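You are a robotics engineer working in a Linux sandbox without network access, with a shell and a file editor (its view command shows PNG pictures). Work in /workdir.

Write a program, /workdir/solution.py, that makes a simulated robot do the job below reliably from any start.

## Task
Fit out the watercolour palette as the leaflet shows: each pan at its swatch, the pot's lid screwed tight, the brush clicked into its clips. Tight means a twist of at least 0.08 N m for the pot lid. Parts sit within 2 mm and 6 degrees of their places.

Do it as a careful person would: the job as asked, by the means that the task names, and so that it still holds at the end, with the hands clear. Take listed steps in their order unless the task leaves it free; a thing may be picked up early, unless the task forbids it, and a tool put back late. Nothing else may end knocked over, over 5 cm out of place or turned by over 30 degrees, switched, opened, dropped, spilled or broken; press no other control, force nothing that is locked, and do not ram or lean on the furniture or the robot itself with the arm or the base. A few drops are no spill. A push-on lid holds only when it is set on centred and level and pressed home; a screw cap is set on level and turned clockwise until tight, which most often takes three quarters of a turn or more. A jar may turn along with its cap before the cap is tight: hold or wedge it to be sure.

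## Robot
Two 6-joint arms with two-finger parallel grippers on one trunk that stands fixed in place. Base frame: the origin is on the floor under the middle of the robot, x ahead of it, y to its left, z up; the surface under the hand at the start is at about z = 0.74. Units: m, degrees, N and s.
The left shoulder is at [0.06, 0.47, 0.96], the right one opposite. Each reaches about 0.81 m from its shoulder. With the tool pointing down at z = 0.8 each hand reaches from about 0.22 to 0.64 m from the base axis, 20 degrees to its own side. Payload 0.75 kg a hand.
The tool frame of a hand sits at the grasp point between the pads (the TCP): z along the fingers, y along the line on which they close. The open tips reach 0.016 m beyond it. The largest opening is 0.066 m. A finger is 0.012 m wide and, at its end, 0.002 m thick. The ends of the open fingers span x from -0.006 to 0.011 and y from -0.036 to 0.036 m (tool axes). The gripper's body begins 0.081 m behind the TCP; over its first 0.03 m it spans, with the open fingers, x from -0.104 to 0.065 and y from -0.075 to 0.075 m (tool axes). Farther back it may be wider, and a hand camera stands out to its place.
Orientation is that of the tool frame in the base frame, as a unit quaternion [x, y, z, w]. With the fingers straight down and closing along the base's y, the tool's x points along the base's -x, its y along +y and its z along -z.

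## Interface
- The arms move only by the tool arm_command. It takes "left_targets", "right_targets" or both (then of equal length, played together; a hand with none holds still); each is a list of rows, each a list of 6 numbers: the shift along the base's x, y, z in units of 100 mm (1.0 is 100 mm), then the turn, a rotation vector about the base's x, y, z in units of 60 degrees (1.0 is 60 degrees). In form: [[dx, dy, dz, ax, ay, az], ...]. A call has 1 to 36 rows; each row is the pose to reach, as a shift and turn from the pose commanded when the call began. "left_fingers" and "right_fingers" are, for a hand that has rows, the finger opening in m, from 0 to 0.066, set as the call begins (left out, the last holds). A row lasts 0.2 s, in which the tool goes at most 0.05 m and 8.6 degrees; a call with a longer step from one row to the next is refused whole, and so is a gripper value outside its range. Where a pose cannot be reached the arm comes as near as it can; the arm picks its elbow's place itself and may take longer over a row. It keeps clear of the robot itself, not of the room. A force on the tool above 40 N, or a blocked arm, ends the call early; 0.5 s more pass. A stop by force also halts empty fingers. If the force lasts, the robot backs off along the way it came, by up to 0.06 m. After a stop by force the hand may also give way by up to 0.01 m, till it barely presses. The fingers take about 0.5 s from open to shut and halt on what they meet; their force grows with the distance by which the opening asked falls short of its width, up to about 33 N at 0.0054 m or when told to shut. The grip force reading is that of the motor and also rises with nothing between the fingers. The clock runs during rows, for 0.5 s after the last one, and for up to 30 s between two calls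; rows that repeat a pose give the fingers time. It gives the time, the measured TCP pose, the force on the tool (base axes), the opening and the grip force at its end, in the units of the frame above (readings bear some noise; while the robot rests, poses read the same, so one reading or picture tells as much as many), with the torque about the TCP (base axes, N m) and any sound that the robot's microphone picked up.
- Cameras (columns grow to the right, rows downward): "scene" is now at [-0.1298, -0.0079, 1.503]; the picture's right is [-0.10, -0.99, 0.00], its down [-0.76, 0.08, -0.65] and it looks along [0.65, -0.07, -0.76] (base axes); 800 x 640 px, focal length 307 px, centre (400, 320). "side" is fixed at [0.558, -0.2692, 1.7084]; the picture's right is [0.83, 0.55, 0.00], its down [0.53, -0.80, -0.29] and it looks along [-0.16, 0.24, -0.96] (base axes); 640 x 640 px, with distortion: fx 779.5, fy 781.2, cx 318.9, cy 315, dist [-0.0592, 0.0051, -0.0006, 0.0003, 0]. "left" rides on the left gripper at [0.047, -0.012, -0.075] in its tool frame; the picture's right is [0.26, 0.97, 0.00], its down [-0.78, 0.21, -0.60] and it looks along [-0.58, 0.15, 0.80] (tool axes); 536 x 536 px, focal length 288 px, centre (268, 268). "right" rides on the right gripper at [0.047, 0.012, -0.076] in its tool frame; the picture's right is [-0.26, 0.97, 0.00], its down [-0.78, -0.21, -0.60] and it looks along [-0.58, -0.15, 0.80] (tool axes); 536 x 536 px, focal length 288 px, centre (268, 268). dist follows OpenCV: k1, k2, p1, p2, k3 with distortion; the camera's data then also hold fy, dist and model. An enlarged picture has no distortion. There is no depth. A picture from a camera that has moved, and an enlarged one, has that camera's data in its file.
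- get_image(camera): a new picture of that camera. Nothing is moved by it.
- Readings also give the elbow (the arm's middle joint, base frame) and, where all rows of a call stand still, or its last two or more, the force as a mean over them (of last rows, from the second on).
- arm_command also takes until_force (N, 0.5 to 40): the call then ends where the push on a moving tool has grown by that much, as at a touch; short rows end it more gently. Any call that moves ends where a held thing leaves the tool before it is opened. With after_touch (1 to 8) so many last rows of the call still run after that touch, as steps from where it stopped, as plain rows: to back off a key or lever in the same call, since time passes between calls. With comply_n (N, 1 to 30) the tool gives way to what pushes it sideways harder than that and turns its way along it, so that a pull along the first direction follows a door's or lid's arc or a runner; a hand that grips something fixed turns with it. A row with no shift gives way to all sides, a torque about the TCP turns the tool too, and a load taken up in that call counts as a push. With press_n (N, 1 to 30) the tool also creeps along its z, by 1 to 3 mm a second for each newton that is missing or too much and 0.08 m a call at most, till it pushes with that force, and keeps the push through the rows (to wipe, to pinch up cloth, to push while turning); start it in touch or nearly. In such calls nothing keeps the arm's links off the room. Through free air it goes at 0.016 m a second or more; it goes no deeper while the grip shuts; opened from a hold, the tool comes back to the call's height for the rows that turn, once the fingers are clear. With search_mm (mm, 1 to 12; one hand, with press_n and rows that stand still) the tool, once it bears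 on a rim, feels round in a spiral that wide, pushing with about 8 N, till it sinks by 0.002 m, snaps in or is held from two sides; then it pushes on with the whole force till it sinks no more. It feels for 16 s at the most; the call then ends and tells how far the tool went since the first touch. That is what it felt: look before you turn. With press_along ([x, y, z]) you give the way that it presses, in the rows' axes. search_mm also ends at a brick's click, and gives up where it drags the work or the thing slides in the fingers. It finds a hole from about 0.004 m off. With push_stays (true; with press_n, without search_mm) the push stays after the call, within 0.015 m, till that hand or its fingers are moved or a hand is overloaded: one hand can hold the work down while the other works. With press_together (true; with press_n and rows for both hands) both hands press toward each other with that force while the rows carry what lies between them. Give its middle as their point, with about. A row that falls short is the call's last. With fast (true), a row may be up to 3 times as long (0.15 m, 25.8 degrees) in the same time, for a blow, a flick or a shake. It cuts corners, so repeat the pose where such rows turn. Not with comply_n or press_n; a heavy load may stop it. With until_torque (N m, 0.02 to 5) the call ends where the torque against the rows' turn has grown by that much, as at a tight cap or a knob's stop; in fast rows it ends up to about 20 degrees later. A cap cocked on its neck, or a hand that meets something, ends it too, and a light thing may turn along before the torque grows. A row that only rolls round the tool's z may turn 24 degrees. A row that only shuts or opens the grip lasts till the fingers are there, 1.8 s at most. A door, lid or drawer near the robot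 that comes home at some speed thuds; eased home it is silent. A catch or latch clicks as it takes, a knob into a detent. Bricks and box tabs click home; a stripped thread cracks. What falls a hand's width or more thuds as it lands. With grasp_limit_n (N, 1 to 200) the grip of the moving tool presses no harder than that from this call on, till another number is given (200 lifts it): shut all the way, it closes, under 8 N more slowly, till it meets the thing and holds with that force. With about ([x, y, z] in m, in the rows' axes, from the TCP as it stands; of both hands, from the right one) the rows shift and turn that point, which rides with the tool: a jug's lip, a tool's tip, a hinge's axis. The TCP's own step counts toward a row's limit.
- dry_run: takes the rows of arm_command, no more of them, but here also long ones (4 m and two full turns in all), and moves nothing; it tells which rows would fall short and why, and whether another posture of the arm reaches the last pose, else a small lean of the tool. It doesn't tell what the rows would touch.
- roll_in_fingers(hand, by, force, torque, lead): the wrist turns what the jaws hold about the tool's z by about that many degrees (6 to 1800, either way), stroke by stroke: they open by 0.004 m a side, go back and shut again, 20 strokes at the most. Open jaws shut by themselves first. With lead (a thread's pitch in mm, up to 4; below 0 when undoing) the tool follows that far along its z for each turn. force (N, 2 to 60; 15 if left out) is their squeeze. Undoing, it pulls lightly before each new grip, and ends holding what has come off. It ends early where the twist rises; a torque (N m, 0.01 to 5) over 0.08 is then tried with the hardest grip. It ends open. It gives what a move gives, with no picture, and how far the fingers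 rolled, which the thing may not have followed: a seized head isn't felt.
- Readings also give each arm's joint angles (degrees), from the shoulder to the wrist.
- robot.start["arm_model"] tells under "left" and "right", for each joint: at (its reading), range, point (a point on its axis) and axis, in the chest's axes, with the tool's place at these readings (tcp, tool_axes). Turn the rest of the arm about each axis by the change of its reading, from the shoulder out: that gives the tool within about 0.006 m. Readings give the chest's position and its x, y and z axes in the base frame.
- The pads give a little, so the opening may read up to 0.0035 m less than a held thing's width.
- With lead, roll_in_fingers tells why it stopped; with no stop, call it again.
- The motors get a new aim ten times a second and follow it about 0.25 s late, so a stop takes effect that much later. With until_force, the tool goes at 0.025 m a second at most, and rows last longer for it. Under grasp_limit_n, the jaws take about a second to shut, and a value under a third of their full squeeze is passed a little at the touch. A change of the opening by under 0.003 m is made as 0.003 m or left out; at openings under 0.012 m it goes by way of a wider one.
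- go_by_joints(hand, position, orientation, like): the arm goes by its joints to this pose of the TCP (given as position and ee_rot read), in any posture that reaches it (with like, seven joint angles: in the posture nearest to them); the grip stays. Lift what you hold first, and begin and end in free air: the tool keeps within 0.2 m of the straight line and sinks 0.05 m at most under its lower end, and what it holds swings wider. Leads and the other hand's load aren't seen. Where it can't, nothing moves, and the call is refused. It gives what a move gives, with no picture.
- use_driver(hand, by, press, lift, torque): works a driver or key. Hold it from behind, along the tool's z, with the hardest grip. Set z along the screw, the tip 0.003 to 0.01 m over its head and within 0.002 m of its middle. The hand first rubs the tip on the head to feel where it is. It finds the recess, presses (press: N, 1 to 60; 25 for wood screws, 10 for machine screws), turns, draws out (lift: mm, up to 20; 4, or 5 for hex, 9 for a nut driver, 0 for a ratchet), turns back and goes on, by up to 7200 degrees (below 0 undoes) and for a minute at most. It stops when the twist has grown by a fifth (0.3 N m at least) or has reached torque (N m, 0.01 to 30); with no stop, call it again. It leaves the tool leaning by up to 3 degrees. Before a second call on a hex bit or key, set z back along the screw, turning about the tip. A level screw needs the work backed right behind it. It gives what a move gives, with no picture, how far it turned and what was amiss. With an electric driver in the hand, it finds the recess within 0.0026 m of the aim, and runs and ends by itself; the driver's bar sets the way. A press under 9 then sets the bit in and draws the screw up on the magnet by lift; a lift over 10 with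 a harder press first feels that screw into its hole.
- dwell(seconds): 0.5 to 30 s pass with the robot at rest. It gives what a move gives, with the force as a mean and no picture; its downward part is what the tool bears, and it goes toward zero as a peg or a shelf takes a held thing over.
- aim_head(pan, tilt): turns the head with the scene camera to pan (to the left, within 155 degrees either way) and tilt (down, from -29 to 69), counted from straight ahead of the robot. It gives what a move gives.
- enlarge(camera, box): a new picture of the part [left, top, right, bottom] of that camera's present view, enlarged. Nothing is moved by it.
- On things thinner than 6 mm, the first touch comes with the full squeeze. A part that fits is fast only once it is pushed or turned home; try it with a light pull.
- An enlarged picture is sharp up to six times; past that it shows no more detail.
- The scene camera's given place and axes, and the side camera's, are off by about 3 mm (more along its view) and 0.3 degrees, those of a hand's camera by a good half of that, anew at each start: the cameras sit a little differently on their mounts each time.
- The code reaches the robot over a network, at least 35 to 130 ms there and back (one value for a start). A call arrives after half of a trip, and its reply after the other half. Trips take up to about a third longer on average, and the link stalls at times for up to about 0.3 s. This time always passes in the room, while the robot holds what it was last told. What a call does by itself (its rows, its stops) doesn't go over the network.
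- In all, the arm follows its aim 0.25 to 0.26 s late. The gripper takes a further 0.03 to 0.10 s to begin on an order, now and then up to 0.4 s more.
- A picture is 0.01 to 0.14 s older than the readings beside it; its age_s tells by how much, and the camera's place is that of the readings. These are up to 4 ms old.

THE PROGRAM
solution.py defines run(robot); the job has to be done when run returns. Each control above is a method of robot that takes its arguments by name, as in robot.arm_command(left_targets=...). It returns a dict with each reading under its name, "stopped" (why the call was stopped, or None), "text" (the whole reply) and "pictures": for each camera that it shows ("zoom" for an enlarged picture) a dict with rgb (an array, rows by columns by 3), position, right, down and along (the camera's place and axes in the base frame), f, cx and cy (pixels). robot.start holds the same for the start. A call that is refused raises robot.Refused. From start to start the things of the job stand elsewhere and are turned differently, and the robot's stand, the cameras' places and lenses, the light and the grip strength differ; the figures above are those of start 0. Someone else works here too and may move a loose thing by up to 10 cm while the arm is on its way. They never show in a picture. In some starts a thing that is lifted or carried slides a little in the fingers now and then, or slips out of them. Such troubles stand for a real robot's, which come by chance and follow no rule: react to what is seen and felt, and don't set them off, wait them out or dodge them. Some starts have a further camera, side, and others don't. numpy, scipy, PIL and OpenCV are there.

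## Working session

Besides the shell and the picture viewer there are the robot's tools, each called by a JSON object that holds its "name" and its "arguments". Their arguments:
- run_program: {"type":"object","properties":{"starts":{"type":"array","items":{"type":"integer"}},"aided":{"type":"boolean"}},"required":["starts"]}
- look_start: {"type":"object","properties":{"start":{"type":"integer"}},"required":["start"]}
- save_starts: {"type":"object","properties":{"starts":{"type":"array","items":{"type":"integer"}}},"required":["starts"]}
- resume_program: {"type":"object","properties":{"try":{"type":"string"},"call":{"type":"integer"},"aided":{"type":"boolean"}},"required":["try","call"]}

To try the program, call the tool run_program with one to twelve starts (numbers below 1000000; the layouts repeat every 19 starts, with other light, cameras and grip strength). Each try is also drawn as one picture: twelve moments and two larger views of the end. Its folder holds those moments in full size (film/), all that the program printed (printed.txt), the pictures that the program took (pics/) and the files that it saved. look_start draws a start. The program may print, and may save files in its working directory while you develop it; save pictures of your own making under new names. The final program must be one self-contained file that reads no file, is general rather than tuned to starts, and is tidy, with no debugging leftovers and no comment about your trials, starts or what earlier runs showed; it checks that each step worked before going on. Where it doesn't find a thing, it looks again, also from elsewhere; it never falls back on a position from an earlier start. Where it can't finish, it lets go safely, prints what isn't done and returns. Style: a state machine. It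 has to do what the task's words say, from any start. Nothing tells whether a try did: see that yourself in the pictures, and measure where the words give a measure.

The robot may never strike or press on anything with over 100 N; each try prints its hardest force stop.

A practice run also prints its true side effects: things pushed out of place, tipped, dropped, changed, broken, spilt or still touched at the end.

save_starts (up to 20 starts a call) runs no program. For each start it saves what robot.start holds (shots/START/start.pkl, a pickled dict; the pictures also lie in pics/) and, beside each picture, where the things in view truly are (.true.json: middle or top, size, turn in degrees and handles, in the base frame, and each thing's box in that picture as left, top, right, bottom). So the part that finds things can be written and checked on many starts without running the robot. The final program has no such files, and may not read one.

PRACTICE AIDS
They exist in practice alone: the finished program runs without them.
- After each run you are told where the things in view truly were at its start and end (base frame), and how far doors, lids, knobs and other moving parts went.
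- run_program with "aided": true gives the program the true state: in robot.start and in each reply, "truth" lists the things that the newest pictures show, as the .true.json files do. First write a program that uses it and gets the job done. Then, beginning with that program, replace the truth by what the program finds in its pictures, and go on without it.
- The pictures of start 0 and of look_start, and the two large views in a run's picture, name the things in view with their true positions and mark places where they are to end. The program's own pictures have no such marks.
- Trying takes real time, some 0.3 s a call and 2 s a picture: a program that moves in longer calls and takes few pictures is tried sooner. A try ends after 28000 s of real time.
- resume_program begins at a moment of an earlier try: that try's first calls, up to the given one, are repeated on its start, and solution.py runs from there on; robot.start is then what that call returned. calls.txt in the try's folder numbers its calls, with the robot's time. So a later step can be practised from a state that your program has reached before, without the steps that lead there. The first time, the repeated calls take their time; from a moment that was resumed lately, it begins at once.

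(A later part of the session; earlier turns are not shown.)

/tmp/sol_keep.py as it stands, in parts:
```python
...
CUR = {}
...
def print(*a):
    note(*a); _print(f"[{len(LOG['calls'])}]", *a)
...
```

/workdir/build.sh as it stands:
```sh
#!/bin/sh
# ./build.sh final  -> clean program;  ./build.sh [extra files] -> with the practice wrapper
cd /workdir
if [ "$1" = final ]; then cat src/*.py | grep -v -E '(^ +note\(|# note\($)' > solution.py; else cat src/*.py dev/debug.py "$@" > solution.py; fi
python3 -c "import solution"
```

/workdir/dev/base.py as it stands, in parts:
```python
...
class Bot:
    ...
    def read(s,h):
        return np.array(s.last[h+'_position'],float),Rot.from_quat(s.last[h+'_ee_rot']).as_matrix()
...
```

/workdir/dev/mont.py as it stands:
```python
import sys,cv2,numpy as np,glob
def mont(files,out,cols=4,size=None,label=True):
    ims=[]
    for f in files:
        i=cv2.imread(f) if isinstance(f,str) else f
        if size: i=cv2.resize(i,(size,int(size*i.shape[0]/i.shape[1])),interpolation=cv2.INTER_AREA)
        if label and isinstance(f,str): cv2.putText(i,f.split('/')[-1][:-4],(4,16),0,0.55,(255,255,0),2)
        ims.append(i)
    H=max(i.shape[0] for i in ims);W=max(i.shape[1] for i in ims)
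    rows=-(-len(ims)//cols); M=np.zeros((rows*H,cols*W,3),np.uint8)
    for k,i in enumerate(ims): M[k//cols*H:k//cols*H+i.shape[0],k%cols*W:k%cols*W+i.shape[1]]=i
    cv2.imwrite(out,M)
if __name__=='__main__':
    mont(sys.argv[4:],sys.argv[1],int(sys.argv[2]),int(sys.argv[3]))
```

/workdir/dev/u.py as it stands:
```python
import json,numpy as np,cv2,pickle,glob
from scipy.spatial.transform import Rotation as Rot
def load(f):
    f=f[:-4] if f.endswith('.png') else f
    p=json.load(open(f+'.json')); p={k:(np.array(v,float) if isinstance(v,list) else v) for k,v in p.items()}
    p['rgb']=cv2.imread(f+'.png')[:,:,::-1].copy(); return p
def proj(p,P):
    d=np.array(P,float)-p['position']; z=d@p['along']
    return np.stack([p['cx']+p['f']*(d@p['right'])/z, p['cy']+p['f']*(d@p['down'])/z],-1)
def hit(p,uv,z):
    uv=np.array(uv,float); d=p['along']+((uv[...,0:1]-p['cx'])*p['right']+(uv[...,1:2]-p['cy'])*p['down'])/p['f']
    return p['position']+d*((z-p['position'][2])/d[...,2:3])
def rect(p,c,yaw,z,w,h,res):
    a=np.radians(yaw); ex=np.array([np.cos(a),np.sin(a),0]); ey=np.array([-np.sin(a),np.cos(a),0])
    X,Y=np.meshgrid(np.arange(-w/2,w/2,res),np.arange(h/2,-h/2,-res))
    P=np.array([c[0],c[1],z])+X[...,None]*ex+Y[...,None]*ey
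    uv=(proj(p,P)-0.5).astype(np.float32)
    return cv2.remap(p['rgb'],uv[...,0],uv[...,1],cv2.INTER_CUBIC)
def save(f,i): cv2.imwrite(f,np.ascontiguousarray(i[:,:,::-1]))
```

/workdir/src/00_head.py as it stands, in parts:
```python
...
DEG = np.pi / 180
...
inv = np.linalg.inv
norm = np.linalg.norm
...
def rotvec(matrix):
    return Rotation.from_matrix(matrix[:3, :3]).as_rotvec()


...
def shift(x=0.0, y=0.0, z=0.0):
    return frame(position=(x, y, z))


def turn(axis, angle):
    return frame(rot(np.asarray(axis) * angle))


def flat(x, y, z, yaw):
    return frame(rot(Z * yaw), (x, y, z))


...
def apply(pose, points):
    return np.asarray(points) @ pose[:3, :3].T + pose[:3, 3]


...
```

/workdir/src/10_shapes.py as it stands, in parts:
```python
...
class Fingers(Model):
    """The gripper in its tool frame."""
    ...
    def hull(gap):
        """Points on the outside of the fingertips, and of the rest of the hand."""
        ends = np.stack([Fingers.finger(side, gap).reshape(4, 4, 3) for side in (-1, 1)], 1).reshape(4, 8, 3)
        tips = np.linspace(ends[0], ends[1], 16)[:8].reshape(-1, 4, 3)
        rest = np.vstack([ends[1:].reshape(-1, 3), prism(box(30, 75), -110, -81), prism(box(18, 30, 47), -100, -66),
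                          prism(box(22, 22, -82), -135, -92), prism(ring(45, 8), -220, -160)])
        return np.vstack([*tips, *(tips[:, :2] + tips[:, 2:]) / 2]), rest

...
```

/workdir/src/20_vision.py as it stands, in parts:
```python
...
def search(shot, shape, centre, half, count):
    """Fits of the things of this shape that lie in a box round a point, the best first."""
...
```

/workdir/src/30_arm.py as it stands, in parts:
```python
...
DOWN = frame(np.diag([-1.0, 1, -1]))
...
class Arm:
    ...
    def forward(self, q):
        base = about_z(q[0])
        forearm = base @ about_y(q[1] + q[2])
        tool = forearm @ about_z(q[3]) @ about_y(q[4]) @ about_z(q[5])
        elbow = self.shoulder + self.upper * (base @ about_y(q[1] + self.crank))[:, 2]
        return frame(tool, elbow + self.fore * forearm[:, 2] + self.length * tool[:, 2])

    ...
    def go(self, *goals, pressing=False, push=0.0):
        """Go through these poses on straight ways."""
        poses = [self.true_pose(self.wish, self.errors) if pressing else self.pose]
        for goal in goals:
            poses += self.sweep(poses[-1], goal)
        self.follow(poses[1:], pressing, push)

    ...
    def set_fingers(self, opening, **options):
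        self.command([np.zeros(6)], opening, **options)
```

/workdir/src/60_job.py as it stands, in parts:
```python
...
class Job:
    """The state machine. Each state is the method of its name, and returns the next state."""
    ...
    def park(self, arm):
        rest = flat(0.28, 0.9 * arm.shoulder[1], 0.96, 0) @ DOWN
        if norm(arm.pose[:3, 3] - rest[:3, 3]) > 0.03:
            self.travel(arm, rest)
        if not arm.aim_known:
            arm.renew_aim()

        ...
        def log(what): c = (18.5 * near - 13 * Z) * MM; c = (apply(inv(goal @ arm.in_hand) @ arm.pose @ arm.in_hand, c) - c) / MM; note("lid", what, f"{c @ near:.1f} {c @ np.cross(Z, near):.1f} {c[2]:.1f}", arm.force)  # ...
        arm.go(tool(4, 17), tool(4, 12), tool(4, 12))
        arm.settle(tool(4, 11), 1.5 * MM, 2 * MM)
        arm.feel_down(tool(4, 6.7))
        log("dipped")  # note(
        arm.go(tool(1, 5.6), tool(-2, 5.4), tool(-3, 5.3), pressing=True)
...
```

View /workdir/v/a.png

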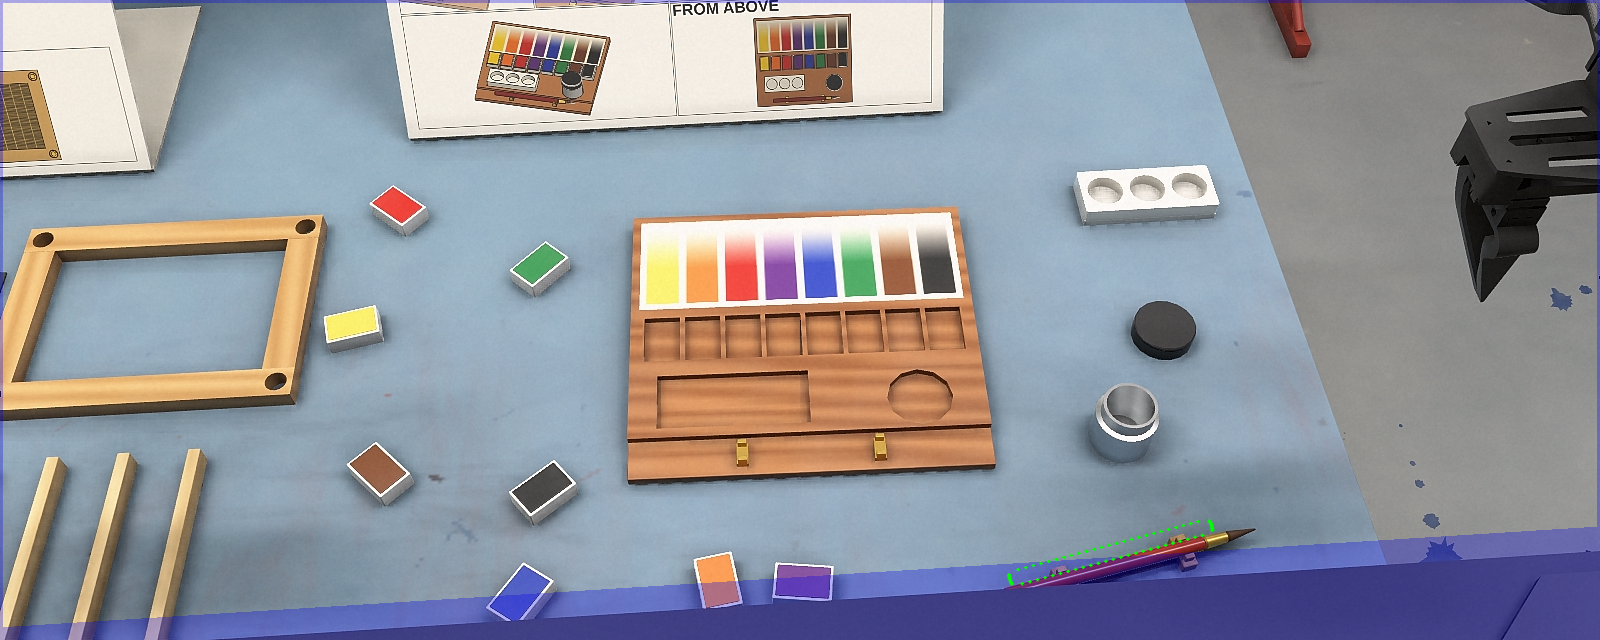

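```bash
cd /workdir/dev && grep -n -E "body|plan brush" ../runs/0*/notes.txt | grep -B1 body | cut -c1-330 | head -30; cat > t44.py <<'E'
from core import *
rows=[]
for r in sorted(glob.glob('/workdir/runs/02*')):
    if not os.path.exists(r+'/log.pkl'): continue
    L=pickle.load(open(r+'/log.pkl','rb'))
    for i,e in enumerate(L['calls'][:-1]):
        if e['name']!='arm_command' or 'arms' not in e: continue
        h='left' if 'left_targets' in e['args'] else 'right';a=e['arms'][h]
        T=shift(*-a['errors'][6:])@a['pose'];tips,rest=Fingers.hull(.02);p=apply(a['pose'],rest)
        # distance of the hand's hull to the plate box
        d=np.maximum(0,np.c_[p[:,0]-.18,p[:,2]-.835]);dd=norm(d,axis=1).min()
        txt=e['res'].get('text','')
        if dd<.03 or 'body' in txt: rows.append((dd,os.path.basename(r),e['n'],'BODY' if 'body' in txt else '',p[norm(d,axis=1).argmin()].round(3),(a['wish'][:3,3]).round(3),a['pose'][:3,3].round(3),a['pose'][:3,0].round(2)))
rows.sort(key=lambda x:x[0])
seen={}
for x in rows:
    if x[3] or seen.setdefault(x[1],x[2])==x[2]: print(f"{x[0]*1e3:.0f}",*x[1:])
E
python3 t44.py | head -40
```

```text
6 029_start22 84  [0.18 0.06 0.84] [0.26 0.04 0.76] [0.26 0.04 0.76] [-0.11  0.99 -0.  ]
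6 029_start23 334  [ 0.19 -0.38  0.82] [ 0.22 -0.36  0.77] [ 0.22 -0.36  0.77] [-0.18 -0.98 -0.  ]
8 025_start19 294  [ 0.17 -0.14  0.84] [ 0.24 -0.18  0.76] [ 0.24 -0.18  0.76] [-0.18 -0.98  0.01]
8 029_start36 138  [0.18 0.14 0.84] [0.23 0.14 0.76] [0.23 0.14 0.76] [-0.76  0.55  0.35]
8 028_start4 14  [ 0.19 -0.39  0.83] [ 0.23 -0.36  0.77] [ 0.22 -0.36  0.77] [-0.18 -0.98  0.  ]
9 028_start7 17  [ 0.18 -0.23  0.84] [ 0.26 -0.24  0.76] [ 0.26 -0.24  0.76] [ 0.2  -0.98  0.  ]
10 028_start3 16  [ 0.17 -0.25  0.84] [ 0.24 -0.28  0.76] [ 0.24 -0.28  0.76] [-0.05 -1.    0.  ]
10 029_start34 350  [ 0.17 -0.26  0.84] [ 0.25 -0.26  0.76] [ 0.25 -0.26  0.76] [-0.43 -0.9  -0.  ]
10 029_start31 339  [ 0.16 -0.24  0.84] [ 0.23 -0.27  0.77] [ 0.23 -0.27  0.77] [-0. -1.  0.]
11 020_start0 303  [ 0.17 -0.14  0.85] [ 0.24 -0.19  0.77] [ 0.24 -0.19  0.77] [-0.18 -0.98  0.  ]
11 029_start32 209  [0.18 0.2  0.85] [0.25 0.16 0.76] [0.25 0.16 0.76] [-0.62 -0.77  0.17]
11 029_start31 338 BODY [ 0.16 -0.24  0.85] [ 0.23 -0.27  0.76] [ 0.23 -0.27  0.77] [-0.   -1.    0.01]
11 029_start31 324 BODY [ 0.16 -0.3   0.85] [ 0.23 -0.27  0.76] [ 0.23 -0.27  0.77] [-0.01 -1.   -0.  ]
11 025_start20 51  [ 0.18 -0.02  0.85] [ 0.23 -0.    0.76] [ 0.23 -0.    0.76] [-0.89  0.29  0.34]
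12 029_start49 199  [0.18 0.04 0.85] [0.24 0.09 0.76] [0.24 0.09 0.76] [-0.27  0.79  0.54]
12 025_start27 73  [ 0.18 -0.09  0.85] [ 0.26 -0.07  0.76] [ 0.26 -0.08  0.76] [-0.31  0.93  0.17]
12 029_start33 349  [ 0.18 -0.26  0.85] [ 0.25 -0.27  0.76] [ 0.25 -0.27  0.76] [-0.31 -0.93  0.18]
12 029_start26 321  [ 0.19 -0.22  0.84] [ 0.27 -0.24  0.76] [ 0.27 -0.24  0.76] [ 0.19 -0.98 -0.  ]
12 029_start35 441  [ 0.19 -0.3   0.83] [ 0.23 -0.28  0.77] [ 0.23 -0.28  0.77] [-0.38 -0.93  0.  ]
15 029_start29 230  [ 0.19 -0.03  0.84] [0.27 0.   0.76] [0.27 0.   0.76] [-0.01 -1.   -0.01]
16 029_start37 191  [0.19 0.13 0.84] [0.3  0.15 0.76] [0.3  0.15 0.76] [-0.53 -0.72 -0.45]
17 021_start6 17  [ 0.2  -0.15  0.82] [ 0.23 -0.12  0.77] [ 0.23 -0.12  0.77] [ 0.97 -0.26  0.  ]
```

```bash
cd /workdir/dev && python3 - <<'E'
import pickle
L=pickle.load(open('/workdir/runs/029_start31/log.pkl','rb'))
for n in (324,338):
    t=L['calls'][n-1]['res']['text'];print(t[:420]);print()
E
grep -E "^\[3[1-5]" ../runs/029_start31/notes.txt | cut -c1-200; python3 show.py 029_start31 -c 318 354
```

```text
time: 533.3
left_position: [0.2775, 0.4287, 0.9637]
left_ee_rot: [0.029, 0.999, 0.011, 0.017]
left_wrist_force: [0.2, -0.2, 0.5]
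left_ft_torque: [-0.03, 0.04, -0.01]
left_finger_gap: 0.0422
left_grip_force: 0.1
left_joint angles: [12.1, -24.3, 0.0, 132.7, -1.6, 70.0, 9.3]
left_elbow: [-0.0081, 0.4849, 1.2579]
right_position: [0.23, -0.2699, 0.7641]
right_ee_rot: [-0.705, 0.709, 0.004, 0.005]
right_wrist_force: [-1.0,

time: 554.2
left_position: [0.2775, 0.4287, 0.9637]
left_ee_rot: [0.029, 0.999, 0.011, 0.017]
left_wrist_force: [-0.6, -0.2, 0.4]
left_ft_torque: [0.01, -0.02, 0.0]
left_finger_gap: 0.0422
left_grip_force: 0.1
left_joint angles: [12.1, -24.3, 0.0, 132.7, -1.6, 70.0, 9.3]
left_elbow: [-0.0081, 0.4849, 1.2579]
right_position: [0.2284, -0.2724, 0.7644]
right_ee_rot: [-0.706, 0.708, 0.0, 0.004]
right_wrist_force: [-1.7, 

[32] inserted [-0.61 -0.59  1.74 -0.19  0.04  0.14] 6.1
[35] swatch 0 0 0 0 0 0 0 0 1.00 0.68 [-0.76 -0.71  0.15  0.09  0.03  0.19]
[35] check pan 1 1.00 [0.09 0.14 0.17] 0.2
[35] plan pan 2 left lean 0 x0 cost 0.0 [369.57 148.92 753.41] 
[310] turn 320 [-1.73 -0.82 -3.52] 0.20 20.2
[316] swatch 0 0 0 0 0 0 0 0 0.98 0.44 [ 0.69 -0.2  -0.59  0.12 -0.01 -0.19]
[316] check lid 1.00 [-1.26 -0.51 -0.21] 0.9
[316] plan brush right lean 0 x0 cost 0.3 [ 234.61 -270.4   752.41] 
[324] pick: the right hand was stopped: out of reach
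[332] survey missing []
[332] plan brush right lean 0 x0 cost 0.6 [ 234.79 -271.36  750.55] 
[338] pick: the right hand was stopped: out of reach
[346] survey missing []
[346] plan brush right lean 0 x0 cost 0.7 [ 235.01 -271.41  748.93] 
[355] in hand brush 0.97 0.44 [-0.57 -0.82  0.14  0.01 -0.12 -0.15]
[355] swatch 0 0 0 0 0 0 0 0 0.90 0.10 [ 1.02  0.82  0.02  0.13 -0.29 -0.35]
[357] in hand brush 0.83 0.45 [ 0.12  0.41  0.21 -0.02 -0.61  0.5 ]
[357] swatch 0 0 0 0 0 0 0 0 0.91 0.08 [ 0.81 -0.04 -0.02  0.24  0.38  0.25]
318 pick travel/go r 12 [ 235.06 -270.79  801.21] off [ 0.4 -0.2  1.8] 0.5d F [ 3.  5. -3.] gap 0.0176 
319 pic r Brush 0.91/1.00 d[ 0.74 -0.39 -0.79  0.01  0.51 -0.11]
320 pick settle/go r 2 [ 232.45 -274.13  771.94] off [-1.8 -2.8 -0.7] 0.3d F [0. 0. 4.] gap 0.0176 
321 pick settle/go r 2 [ 233.59 -271.95  772.06] off [-0.6 -0.6 -0.6] 0.3d F [-1. -2.  1.] gap 0.0176 
322 pic r Brush 0.88/1.00 d[ 0.24  0.57 -1.07  0.04  1.2   0.12]
323 pick settle/go r 2 [ 233.63 -271.48  765.12] off [-1.2  0.1  2.6] 0.3d F [-1.  1.  4.] gap 0.0176 
324 pick settle/go r 2 [ 233.83 -271.58  764.82] off [-1.  -0.   2.3] 0.3d F [-1.  0.  2.] gap 0.0176 
325 recover set_fingers r 1 [ 233.8  -271.16  764.32] off [-0.   0.4 -0.5] 0.3d F [-0.  1.  4.] gap 0.0237 
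326 recover go r 3 [ 232.45 -274.26  796.52] off [-1.4 -3.1 -2.8] 0.5d F [-0. -1. -6.] gap 0.0237 
327 survey travel/go r 19 [ 277.64 -426.47  958.  ] off [-2.4 -3.6 -2. ] 0.4d F [ 1.  2. -4.] gap 0.0237 
328 survey head_shot/park/renew_aim r 0 [ 279.57 -424.22  960.1 ] off [-0.4 -1.3  0.1] 0.4d F [-1. -0. -3.] gap 0.0237 
329 survey head_shot r 0 [ 279.77 -424.32  960.3 ] off [-0.2 -1.4  0.3] 0.5d F [-0. -1. -3.] gap 0.0237 
330 pic r
331 survey head_shot/picture r 0 [ 279.77 -424.32  960.3 ] off [-0.2 -1.4  0.3] 0.5d F 0 gap None 
332 survey head_shot/picture r 0 [ 279.77 -424.32  960.3 ] off [-0.2 -1.4  0.3] 0.5d F 0 gap None 
333 pick set_fingers r 1 [ 280.47 -424.43  961.09] off [ 0.5 -1.5  1.1] 0.7d F [-1. -0. -2.] gap 0.0176 
334 pick travel/go r 19 [ 233.61 -272.49  795.52] off [-1.2 -0.9 -2. ] 0.3d F [-3. -3.  2.] gap 0.0176 
335 pic r Brush 0.91/1.00 d[ 0.18 -0.62 -1.13  0.01  0.6   0.04]
336 pick settle/go r 2 [ 233.68 -272.83  769.41] off [-0.5 -1.1 -1. ] 0.5d F [1. 1. 3.] gap 0.0176 
337 pic r Brush 0.88/1.00 d[-0.06  0.84 -0.49 -0.01  0.52  0.25]
338 pick settle/go r 2 [ 232.28 -274.1   765.13] off [-2.7 -2.5  4.2] 0.3d F [-2. -2.  3.] gap 0.0176 
339 recover set_fingers r 1 [ 232.47 -274.2   764.62] off [ 0.2 -0.1 -0.5] 0.1d F [-0.  0. -1.] gap 0.0237 
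340 recover go r 3 [ 233.19 -271.48  798.31] off [ 0.7  2.7 -1.3] 0.5d F [-1.  1. -8.] gap 0.0237 
341 survey travel/go r 19 [ 282.4  -422.64  957.62] off [ 2.4  0.3 -2.4] 0.4d F [ 1.  0. -4.] gap 0.0237 
342 survey head_shot/park/renew_aim r 0 [ 281.18 -424.15  960.51] off [ 1.2 -1.2  0.5] 0.6d F [ 1. -1. -4.] gap 0.0237 
343 survey head_shot r 0 [ 281.28 -424.25  960.81] off [ 1.3 -1.3  0.8] 0.6d F [ 2.  1. -4.] gap 0.0237 
344 pic r
345 survey head_shot/picture r 0 [ 281.28 -424.25  960.81] off [ 1.3 -1.3  0.8] 0.6d F 0 gap None 
346 survey head_shot/picture r 0 [ 281.28 -424.25  960.81] off [ 1.3 -1.3  0.8] 0.6d F 0 gap None 
347 pick set_fingers r 1 [ 281.59 -423.56  961.31] off [ 1.6 -0.7  1.3] 0.8d F [ 2.  0. -2.] gap 0.0176 
348 pick travel/go r 19 [ 236.27 -270.78  795.73] off [-0.8  0.8 -0. ] 0.4d F [-3. -3.  3.] gap 0.0176 
349 pic r Brush 0.95/1.00 d[-0.21 -1.34 -0.14  0.01  0.09 -0.7 ]
350 pick settle/go r 2 [ 236.   -272.27  771.29] off [ 0.3 -0.8  1.7] 0.4d F [1. 1. 3.] gap 0.0176 
351 pic r Brush 0.89/1.00 d[-0.21  0.3   0.56 -0.   -0.26  0.02]
352 pick settle/go r 2 [ 235.98 -271.99  760.99] off [-0.1 -0.8 -0.2] 0.5d F [-2. -3.  3.] gap 0.0176 
353 pick set_fingers r 1 [ 235.56 -271.07  761.08] off [-0.5  0.2 -0.1] 0.1d F [-2. -2.  7.] gap 0.007 
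354 lay travel/go r 17 [280.48 -36.47 791.97] off [-1.7  1.7  3.4] 0.4d F [-0.  1.  3.] gap 0.007 
```

```bash
cd /workdir/dev && python3 - <<'E'
import pickle,re
L=pickle.load(open('/workdir/runs/029_start31/log.pkl','rb'))
for n in (324,338):
    t=L['calls'][n-1]['res']['text'];print([l for l in t.split('\n') if 'body' in l]);a=L['calls'][n-1]['arms']['right'];print(a['errors'][:6]*57.3,a['errors'][6:]*1e3)
E
cat > x9.py <<'E'
def _run(robot):
    job = Job(robot); CUR["job"] = job
    arm = job.arms[1]
    job.park(job.arms[0])
    arm.go(flat(0.33, -0.25, 0.86, 90 * DEG) @ DOWN)
    arm.set_fingers(0.018)
    origin = arm.forward(arm.aim)
    def ok(T):
        row = np.r_[(T[:3, 3] - origin[:3, 3]) * 10, rotvec(T @ inv(origin)) / (60 * DEG)]
        t = robot.dry_run(right_targets=[row.tolist()])["text"]
        return "body" not in t, t
    print(ok(flat(0.2, -0.27, 0.76, 90 * DEG) @ DOWN)[1][:500])
    for y, yaw, lean, roll in [(-0.27, 90, 0, 0), (-0.27, 90, 0, 10), (-0.27, 90, 0, 20), (-0.1, 90, 0, 0), (-0.36, 90, 0, 0), (-0.27, 0, 0, 0), (-0.27, 45, 0, 0), (-0.27, 135, 0, 0), (-0.27, -90, 0, 0), (-0.27, 0, -20, 0), (-0.27, 180, 0, 0)]:
        R = turn(Z, yaw * DEG) @ DOWN @ turn(Y, lean * DEG) @ turn(X, roll * DEG)
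        if R[0, 2] > 0.01 and roll: R = turn(Z, yaw * DEG) @ DOWN @ turn(X, -roll * DEG)
        out = []
        for z in (0.745, 0.755, 0.765, 0.78):
            lo, hi = 0.17, 0.33
            for _ in range(6):
                m = (lo + hi) / 2
                if ok(shift(m, y, z) @ R)[0]: hi = m
                else: lo = m
            out.append(round(hi * 1000))
        print(y, yaw, lean, roll, out)
E
cd .. && ./build.sh dev/x9.py
```

```text
["right hand out of reach, approached as far as the arm can: row 1 (row 1: the arm would meet the robot's body; short by 0.006 m and 1.0 degrees)"]
[-0.23422541 -0.1313717  -0.14285804 -0.39141608  0.94855618  0.14435972] [ 3.71698967  0.64925434 -0.1797925 ]
["right hand out of reach, approached as far as the arm can: row 1 (row 1: the arm would meet the robot's body; short by 0.006 m and 0.0 degrees)"]
[-0.23422541 -0.1313717  -0.14285804 -0.39141608  0.94855618  0.14435972] [ 3.71698967  0.64925434 -0.1797925 ]
```

{"name": "run_program", "arguments": {"starts": [31], "aided": true}}

```text
start 31: the program ran to its end; ended at 48 s after 268 calls; force stops 0; side effects: none; picture: runs/030_start31/film.png
truly, at the start (base frame, m): watercolour palette middle [0.379, -0.041, 0.748], turned -91.0 degrees; paint pan middle [0.448, 0.21, 0.747], turned 74.0 degrees; paint pan middle [0.365, 0.152, 0.747], turned -55.0 degrees; paint pan middle [0.56, 0.176, 0.747], turned 130.0 degrees; paint pan middle [0.215, 0.074, 0.747], turned 145.0 degrees; paint pan middle [0.376, 0.213, 0.747], turned 157.0 degrees; paint pan middle [0.568, 0.088, 0.747], turned 122.0 degrees; paint pan middle [0.237, 0.214, 0.747], turned -67.0 degrees; paint pan middle [0.481, 0.149, 0.747], turned -61.0 degrees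; mixing dish middle [0.456, -0.215, 0.748], turned 13.0 degrees; water pot middle [0.357, -0.278, 0.759], turned -82.0 degrees; pot lid middle [0.322, -0.347, 0.746], turned -3.0 degrees; travel brush middle [0.231, -0.272, 0.752], turned -90.0 degrees; brush rest middle [0.232, -0.268, 0.746], turned -90.0 degrees; palette leaflet middle [0.747, -0.122, 0.873], turned -93.0 degrees; mould rib middle [0.282, 0.355, 0.747], turned -90.0 degrees
truly, at the end (base frame, m): watercolour palette middle [0.379, -0.041, 0.748], turned -91.0 degrees; paint pan middle [0.448, 0.21, 0.747], turned 74.0 degrees; paint pan middle [0.365, 0.152, 0.747], turned -55.0 degrees; paint pan middle [0.56, 0.176, 0.747], turned 130.0 degrees; paint pan middle [0.215, 0.074, 0.747], turned 145.0 degrees; paint pan middle [0.376, 0.213, 0.747], turned 157.0 degrees; paint pan middle [0.568, 0.088, 0.747], turned 122.0 degrees; paint pan middle [0.237, 0.214, 0.747], turned -67.0 degrees; paint pan middle [0.481, 0.149, 0.747], turned -61.0 degrees; mixing dish middle [0.456, -0.215, 0.748], turned 13.0 degrees; water pot middle [0.357, -0.278, 0.759], turned -82.0 degrees; pot lid middle [0.322, -0.347, 0.746], turned -3.0 degrees; travel brush middle [0.231, -0.272, 0.752], turned -90.0 degrees; brush rest middle [0.232, -0.268, 0.746], turned -90.0 degrees; mould rib middle [0.282, 0.4, 0.747], turned -90.0 degrees; mould rib middle [0.282, 0.445, 0.747], turned -90.0 degrees
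[3] right hand would fall short: row 1 (row 1: the arm would meet the robot's body; short by 0.017 m and 0.0 degrees; no clear posture reaches the last pose from here; it does with the tool turned by [0.0, 15.0, 0.0] degrees about the base axes)
[3] -0.27 90 0 0 [252, 252, 213, 213]
[3] -0.27 90 0 10 [238, 202, 202, 202]
[3] -0.27 90 0 20 [205, 195, 195, 195]
[3] -0.1 90 0 0 [252, 252, 213, 213]
[3] -0.36 90 0 0 [252, 252, 213, 213]
[3] -0.27 0 0 0 [242, 238, 205, 205]
[3] -0.27 45 0 0 [242, 242, 223, 220]
[3] -0.27 135 0 0 [242, 242, 220, 220]
[3] -0.27 -90 0 0 [252, 252, 215, 213]
[3] -0.27 0 -20 0 [268, 268, 268, 260]
[3] -0.27 180 0 0 [215, 205, 205, 202]
```

```bash
cd /workdir/dev && cat > t45.py <<'E'
import glob,re,numpy as np
np.set_printoptions(precision=1,suppress=True,linewidth=200)
R={}
for f in sorted(glob.glob('/workdir/runs/02[05-9]*/notes.txt')):
    ls=open(f).read().split('\n')
    for i,l in enumerate(ls):
        if ' inserted ' in l:
            v=[float(x) for x in re.findall(r'-?\d+\.\d*',l.split('inserted')[1])]
            nx=' '.join(ls[i+1:i+5]);m=re.search(r'check (pan|mixing dish|pot)',nx);bad='does not sit' in nx
            R.setdefault((m and m.group(1),bad),[]).append(v)
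            if bad: print(f.split('/')[-2],l[:80],re.search(r'check [^\]]*\] \S*',nx).group(0))
for k,v in R.items():
    v=np.array(v);print(k,len(v))
    for q in(0,5,50,95,99,100):print('  ',q,np.percentile(v,q,0))
E
python3 t45.py
```

```text
020_start2 [99] inserted [-0.92  3.41  5.76  0.41  0.74 -0.38] 7.6 check pan 4 1.00 [-2.55  4.34  5.64] 1.6
029_start26 [133] inserted [-0.49 -3.38  5.36 -0.65  0.43  0.46] 3.2 check pan 6 1.00 [-0.27  3.62  2.78] 9.9
029_start31 [154] inserted [-0.27  0.37  4.45 -0.2   0.62 -0.08] 6.2 check pan 7 0.99 [-1.24  0.28  1.43] 10.0
029_start34 [110] inserted [-0.33  0.66  4.03 -0.21  0.44  0.08] 4.0 check pan 5 1.00 [-1.2   0.17  2.16] 9.6
029_start49 [27] inserted [ 2.34  0.79  5.92  0.46 -0.49  0.19] 16.1 check pan 1 1.00 [ 0.76 -0.11  3.14] 16.3
('pan', False) 137
   0 [-1.4 -1.4 -0.2 -0.6 -0.6 -0.5  1.6]
   5 [-0.7 -0.7  0.1 -0.3 -0.3 -0.3  2.1]
   50 [ 0.2  0.1  1.3  0.   0.  -0.   4.4]
   95 [1.  1.  4.6 0.3 0.3 0.2 8.6]
   99 [ 1.6  1.9  5.   0.4  0.4  0.3 12.1]
   100 [ 1.8  2.2  5.3  0.6  0.5  0.5 13.6]
('mixing dish', False) 17
   0 [-1.1 -1.1  0.9 -0.3 -0.2 -0.3  0.4]
   5 [-0.8 -1.   1.1 -0.1 -0.2 -0.2  0.5]
   50 [ 0.1 -0.1  1.4  0.2  0.1  0.1  1.8]
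   95 [0.8 0.6 2.4 0.4 0.3 0.4 3.9]
   99 [0.9 0.9 2.4 0.4 0.3 0.4 6.9]
   100 [0.9 0.9 2.5 0.4 0.3 0.4 7.6]
('pot', False) 17
   0 [-1.3 -1.2  0.5 -0.1 -0.3 -0.2  0.5]
   5 [-0.8 -1.   0.6 -0.1 -0.2 -0.2  1.6]
   50 [ 0.1 -0.3  0.8  0.1  0.1  0.   3.4]
   95 [0.6 0.7 1.7 0.3 0.2 0.2 5.3]
   99 [0.6 0.7 2.5 0.4 0.3 0.3 5.3]
   100 [0.6 0.7 2.7 0.5 0.3 0.3 5.3]
('pan', True) 5
   0 [-0.9 -3.4  4.  -0.7 -0.5 -0.4  3.2]
   5 [-0.8 -2.6  4.1 -0.6 -0.3 -0.3  3.4]
   50 [-0.3  0.7  5.4 -0.2  0.4  0.1  6.2]
   95 [ 1.8  2.9  5.9  0.5  0.7  0.4 14.4]
   99 [ 2.2  3.3  5.9  0.5  0.7  0.4 15.8]
   100 [ 2.3  3.4  5.9  0.5  0.7  0.5 16.1]
```

```bash
cd /workdir/dev && cat >> t45.py <<'E'
v=np.array(R[('pan',False)]);print(np.histogram(v[:,2],np.arange(-1,7,.5))[0]);print(v[v[:,2]>3])
E
python3 t45.py | tail -22; python3 show.py 029_start34 -c 98 112; python3 show.py 029_start34 100 116 1.1 3
```

```text
 [-0.6  0.1  4.4  0.1  0.5 -0.2  4.4]
 [ 0.2 -1.1  3.8 -0.2  0.1 -0.  13.6]
 [-0.2  0.6  3.7  0.2  0.   0.   6.6]
 [-0.8 -0.7  4.6 -0.6  0.2  0.1  4.8]
 [-0.2 -0.4  4.  -0.3  0.2 -0.   5.5]
 [-0.2 -0.3  4.7 -0.2  0.   0.1  4.6]
 [-0.6  0.5  4.9  0.1  0.1 -0.3  5.7]
 [-0.5 -0.5  4.   0.   0.1  0.1  4.2]
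 [-0.2  0.3  3.5  0.1 -0.2 -0.3  7.6]
 [-0.3  0.1  4.3 -0.  -0.   0.1  5.6]
 [-0.   0.4  4.4  0.  -0.   0.1  7.7]
 [-1.2  1.   4.4  0.   0.2 -0.4  6.4]
 [ 0.3 -0.3  4.3  0.1  0.   0.1  4.4]
 [ 0.1 -0.3  3.2 -0.1  0.4 -0.1  3.3]
 [ 0.   0.2  4.5 -0.2 -0.2 -0.2  6.2]
 [-0.1  0.4  3.7 -0.   0.4 -0.   7.2]
 [ 0.2 -0.3  3.9 -0.1 -0.   0.1  2.6]
 [ 0.5 -0.3  3.1 -0.3 -0.3  0.1  6.3]
 [-0.4  0.1  4.2  0.1 -0.3 -0.3  6.1]
 [-0.1 -0.2  4.1  0.1  0.3  0.1  5. ]
 [ 0.4  0.4  4.5  0.1 -0.2 -0.1  6. ]
 [ 0.2  0.1  3.2  0.2 -0.3 -0.1  9.3]]
98 pick travel/go l 22 [256.92 130.97 795.96] off [-2.6 -0.2  2.8] 1.1d F [ 6. -8. -5.] gap 0.0452 
99 pic l Pan 0.99/1.00 d[ 2.08  0.6   0.73 -0.13  0.17  0.2 ]
100 pick settle/go l 2 [257.42 130.94 774.25] off [ 0.1 -0.3  2.3] 0.6d F [-3.  4.  3.] gap 0.0452 
101 pic l Pan 0.99/1.00 d[ 0.42 -0.08  0.04 -0.09  0.05 -0.03]
102 pick settle/go l 2 [256.96 131.4  758.93] off [-0.  -0.1 -0. ] 0.4d F [-4.  5.  2.] gap 0.0452 
103 pick set_fingers l 1 [257.43 131.08 758.45] off [ 0.4 -0.4 -0.5] 0.7d F [-3.  5.  4.] gap 0.0351 
104 insert travel/go l 23 [436.93 -94.53 788.43] off [ 1.2 -0.2  2. ] 0.2d F [-8. 10.  3.] gap 0.0351 
105 pic l Pan 1.00/0.72 d[ 0.06 -0.02  0.09  0.   -0.27  0.05] Palette 0.98/0.36 d[-0.14 -0.59 -0.05 -0.   -0.18 -0.03]
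106 insert go l 4 [438.9  -96.87 777.13] off [ 2.9 -2.6  0.8] 0.6d F [-0.  0.  2.] gap 0.0351 
107 insert settle/go l 2 [436.35 -93.01 770.75] off [ 0.4  1.3 -5.6] 0.7d F [  9. -10.  -7.] gap 0.0351 
108 insert settle/go l 2 [435.3  -94.07 775.8 ] off [-0.7  0.2 -0.6] 0.4d F [ 8. -9. -6.] gap 0.0351 
109 pic l Pan 1.00/0.72 d[-0.   -0.02  0.01  0.    0.06 -0.07] Palette 0.97/0.33 d[-0.27  0.14  0.17  0.16 -0.08  0.04]
110 insert go l 11 [434.43 -94.2  770.27] off [-0.6 -0.4  4.9] 0.5d F [-11.  12.   4.] gap 0.0351 
111 insert let_go/set_fingers l 1 [435.53 -94.36 770.22] off [ 0.5 -0.6  4.9] 0.2d F [-2.  3.  2.] gap 0.0421 
112 insert let_go/go l 3 [434.83 -93.22 802.13] off [-0.7  1.1 -3.1] 0.4d F [ 6. -7. -4.] gap 0.0421 
```

View /workdir/v/a.png

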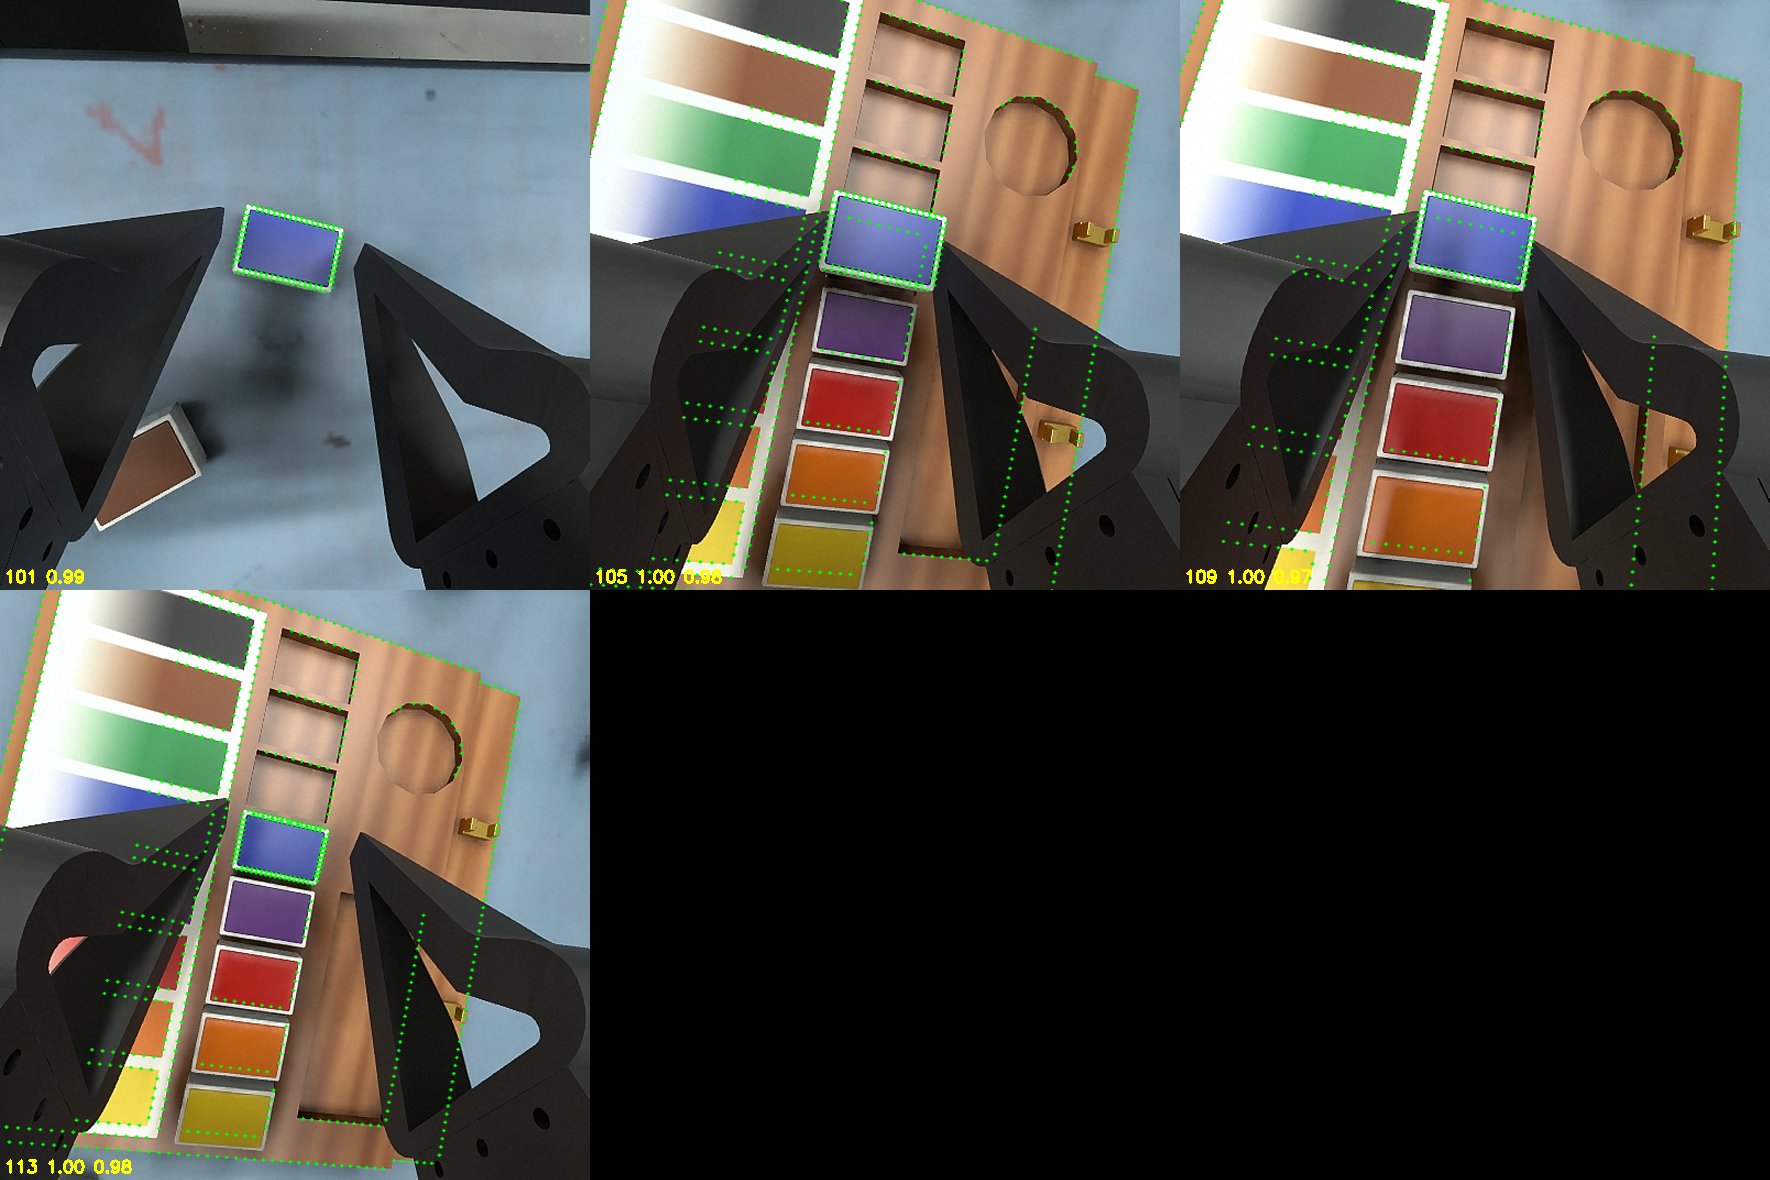

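```bash
cd /workdir/dev && python3 - <<'E'
import pickle,glob,collections
C=collections.Counter()
for f in glob.glob('/workdir/runs/0[12]*/log.pkl'):
    for e in pickle.load(open(f,'rb'))['calls']:
        h=e['res'].get('heard')
        if h: C[(str(h)[:80],e['state'])]+=1
for k,v in C.most_common(): print(v,k)
E
```

```text
15 ('snap', 'clip')
4 ('snap', 'lay')
1 ('snap', None)
```

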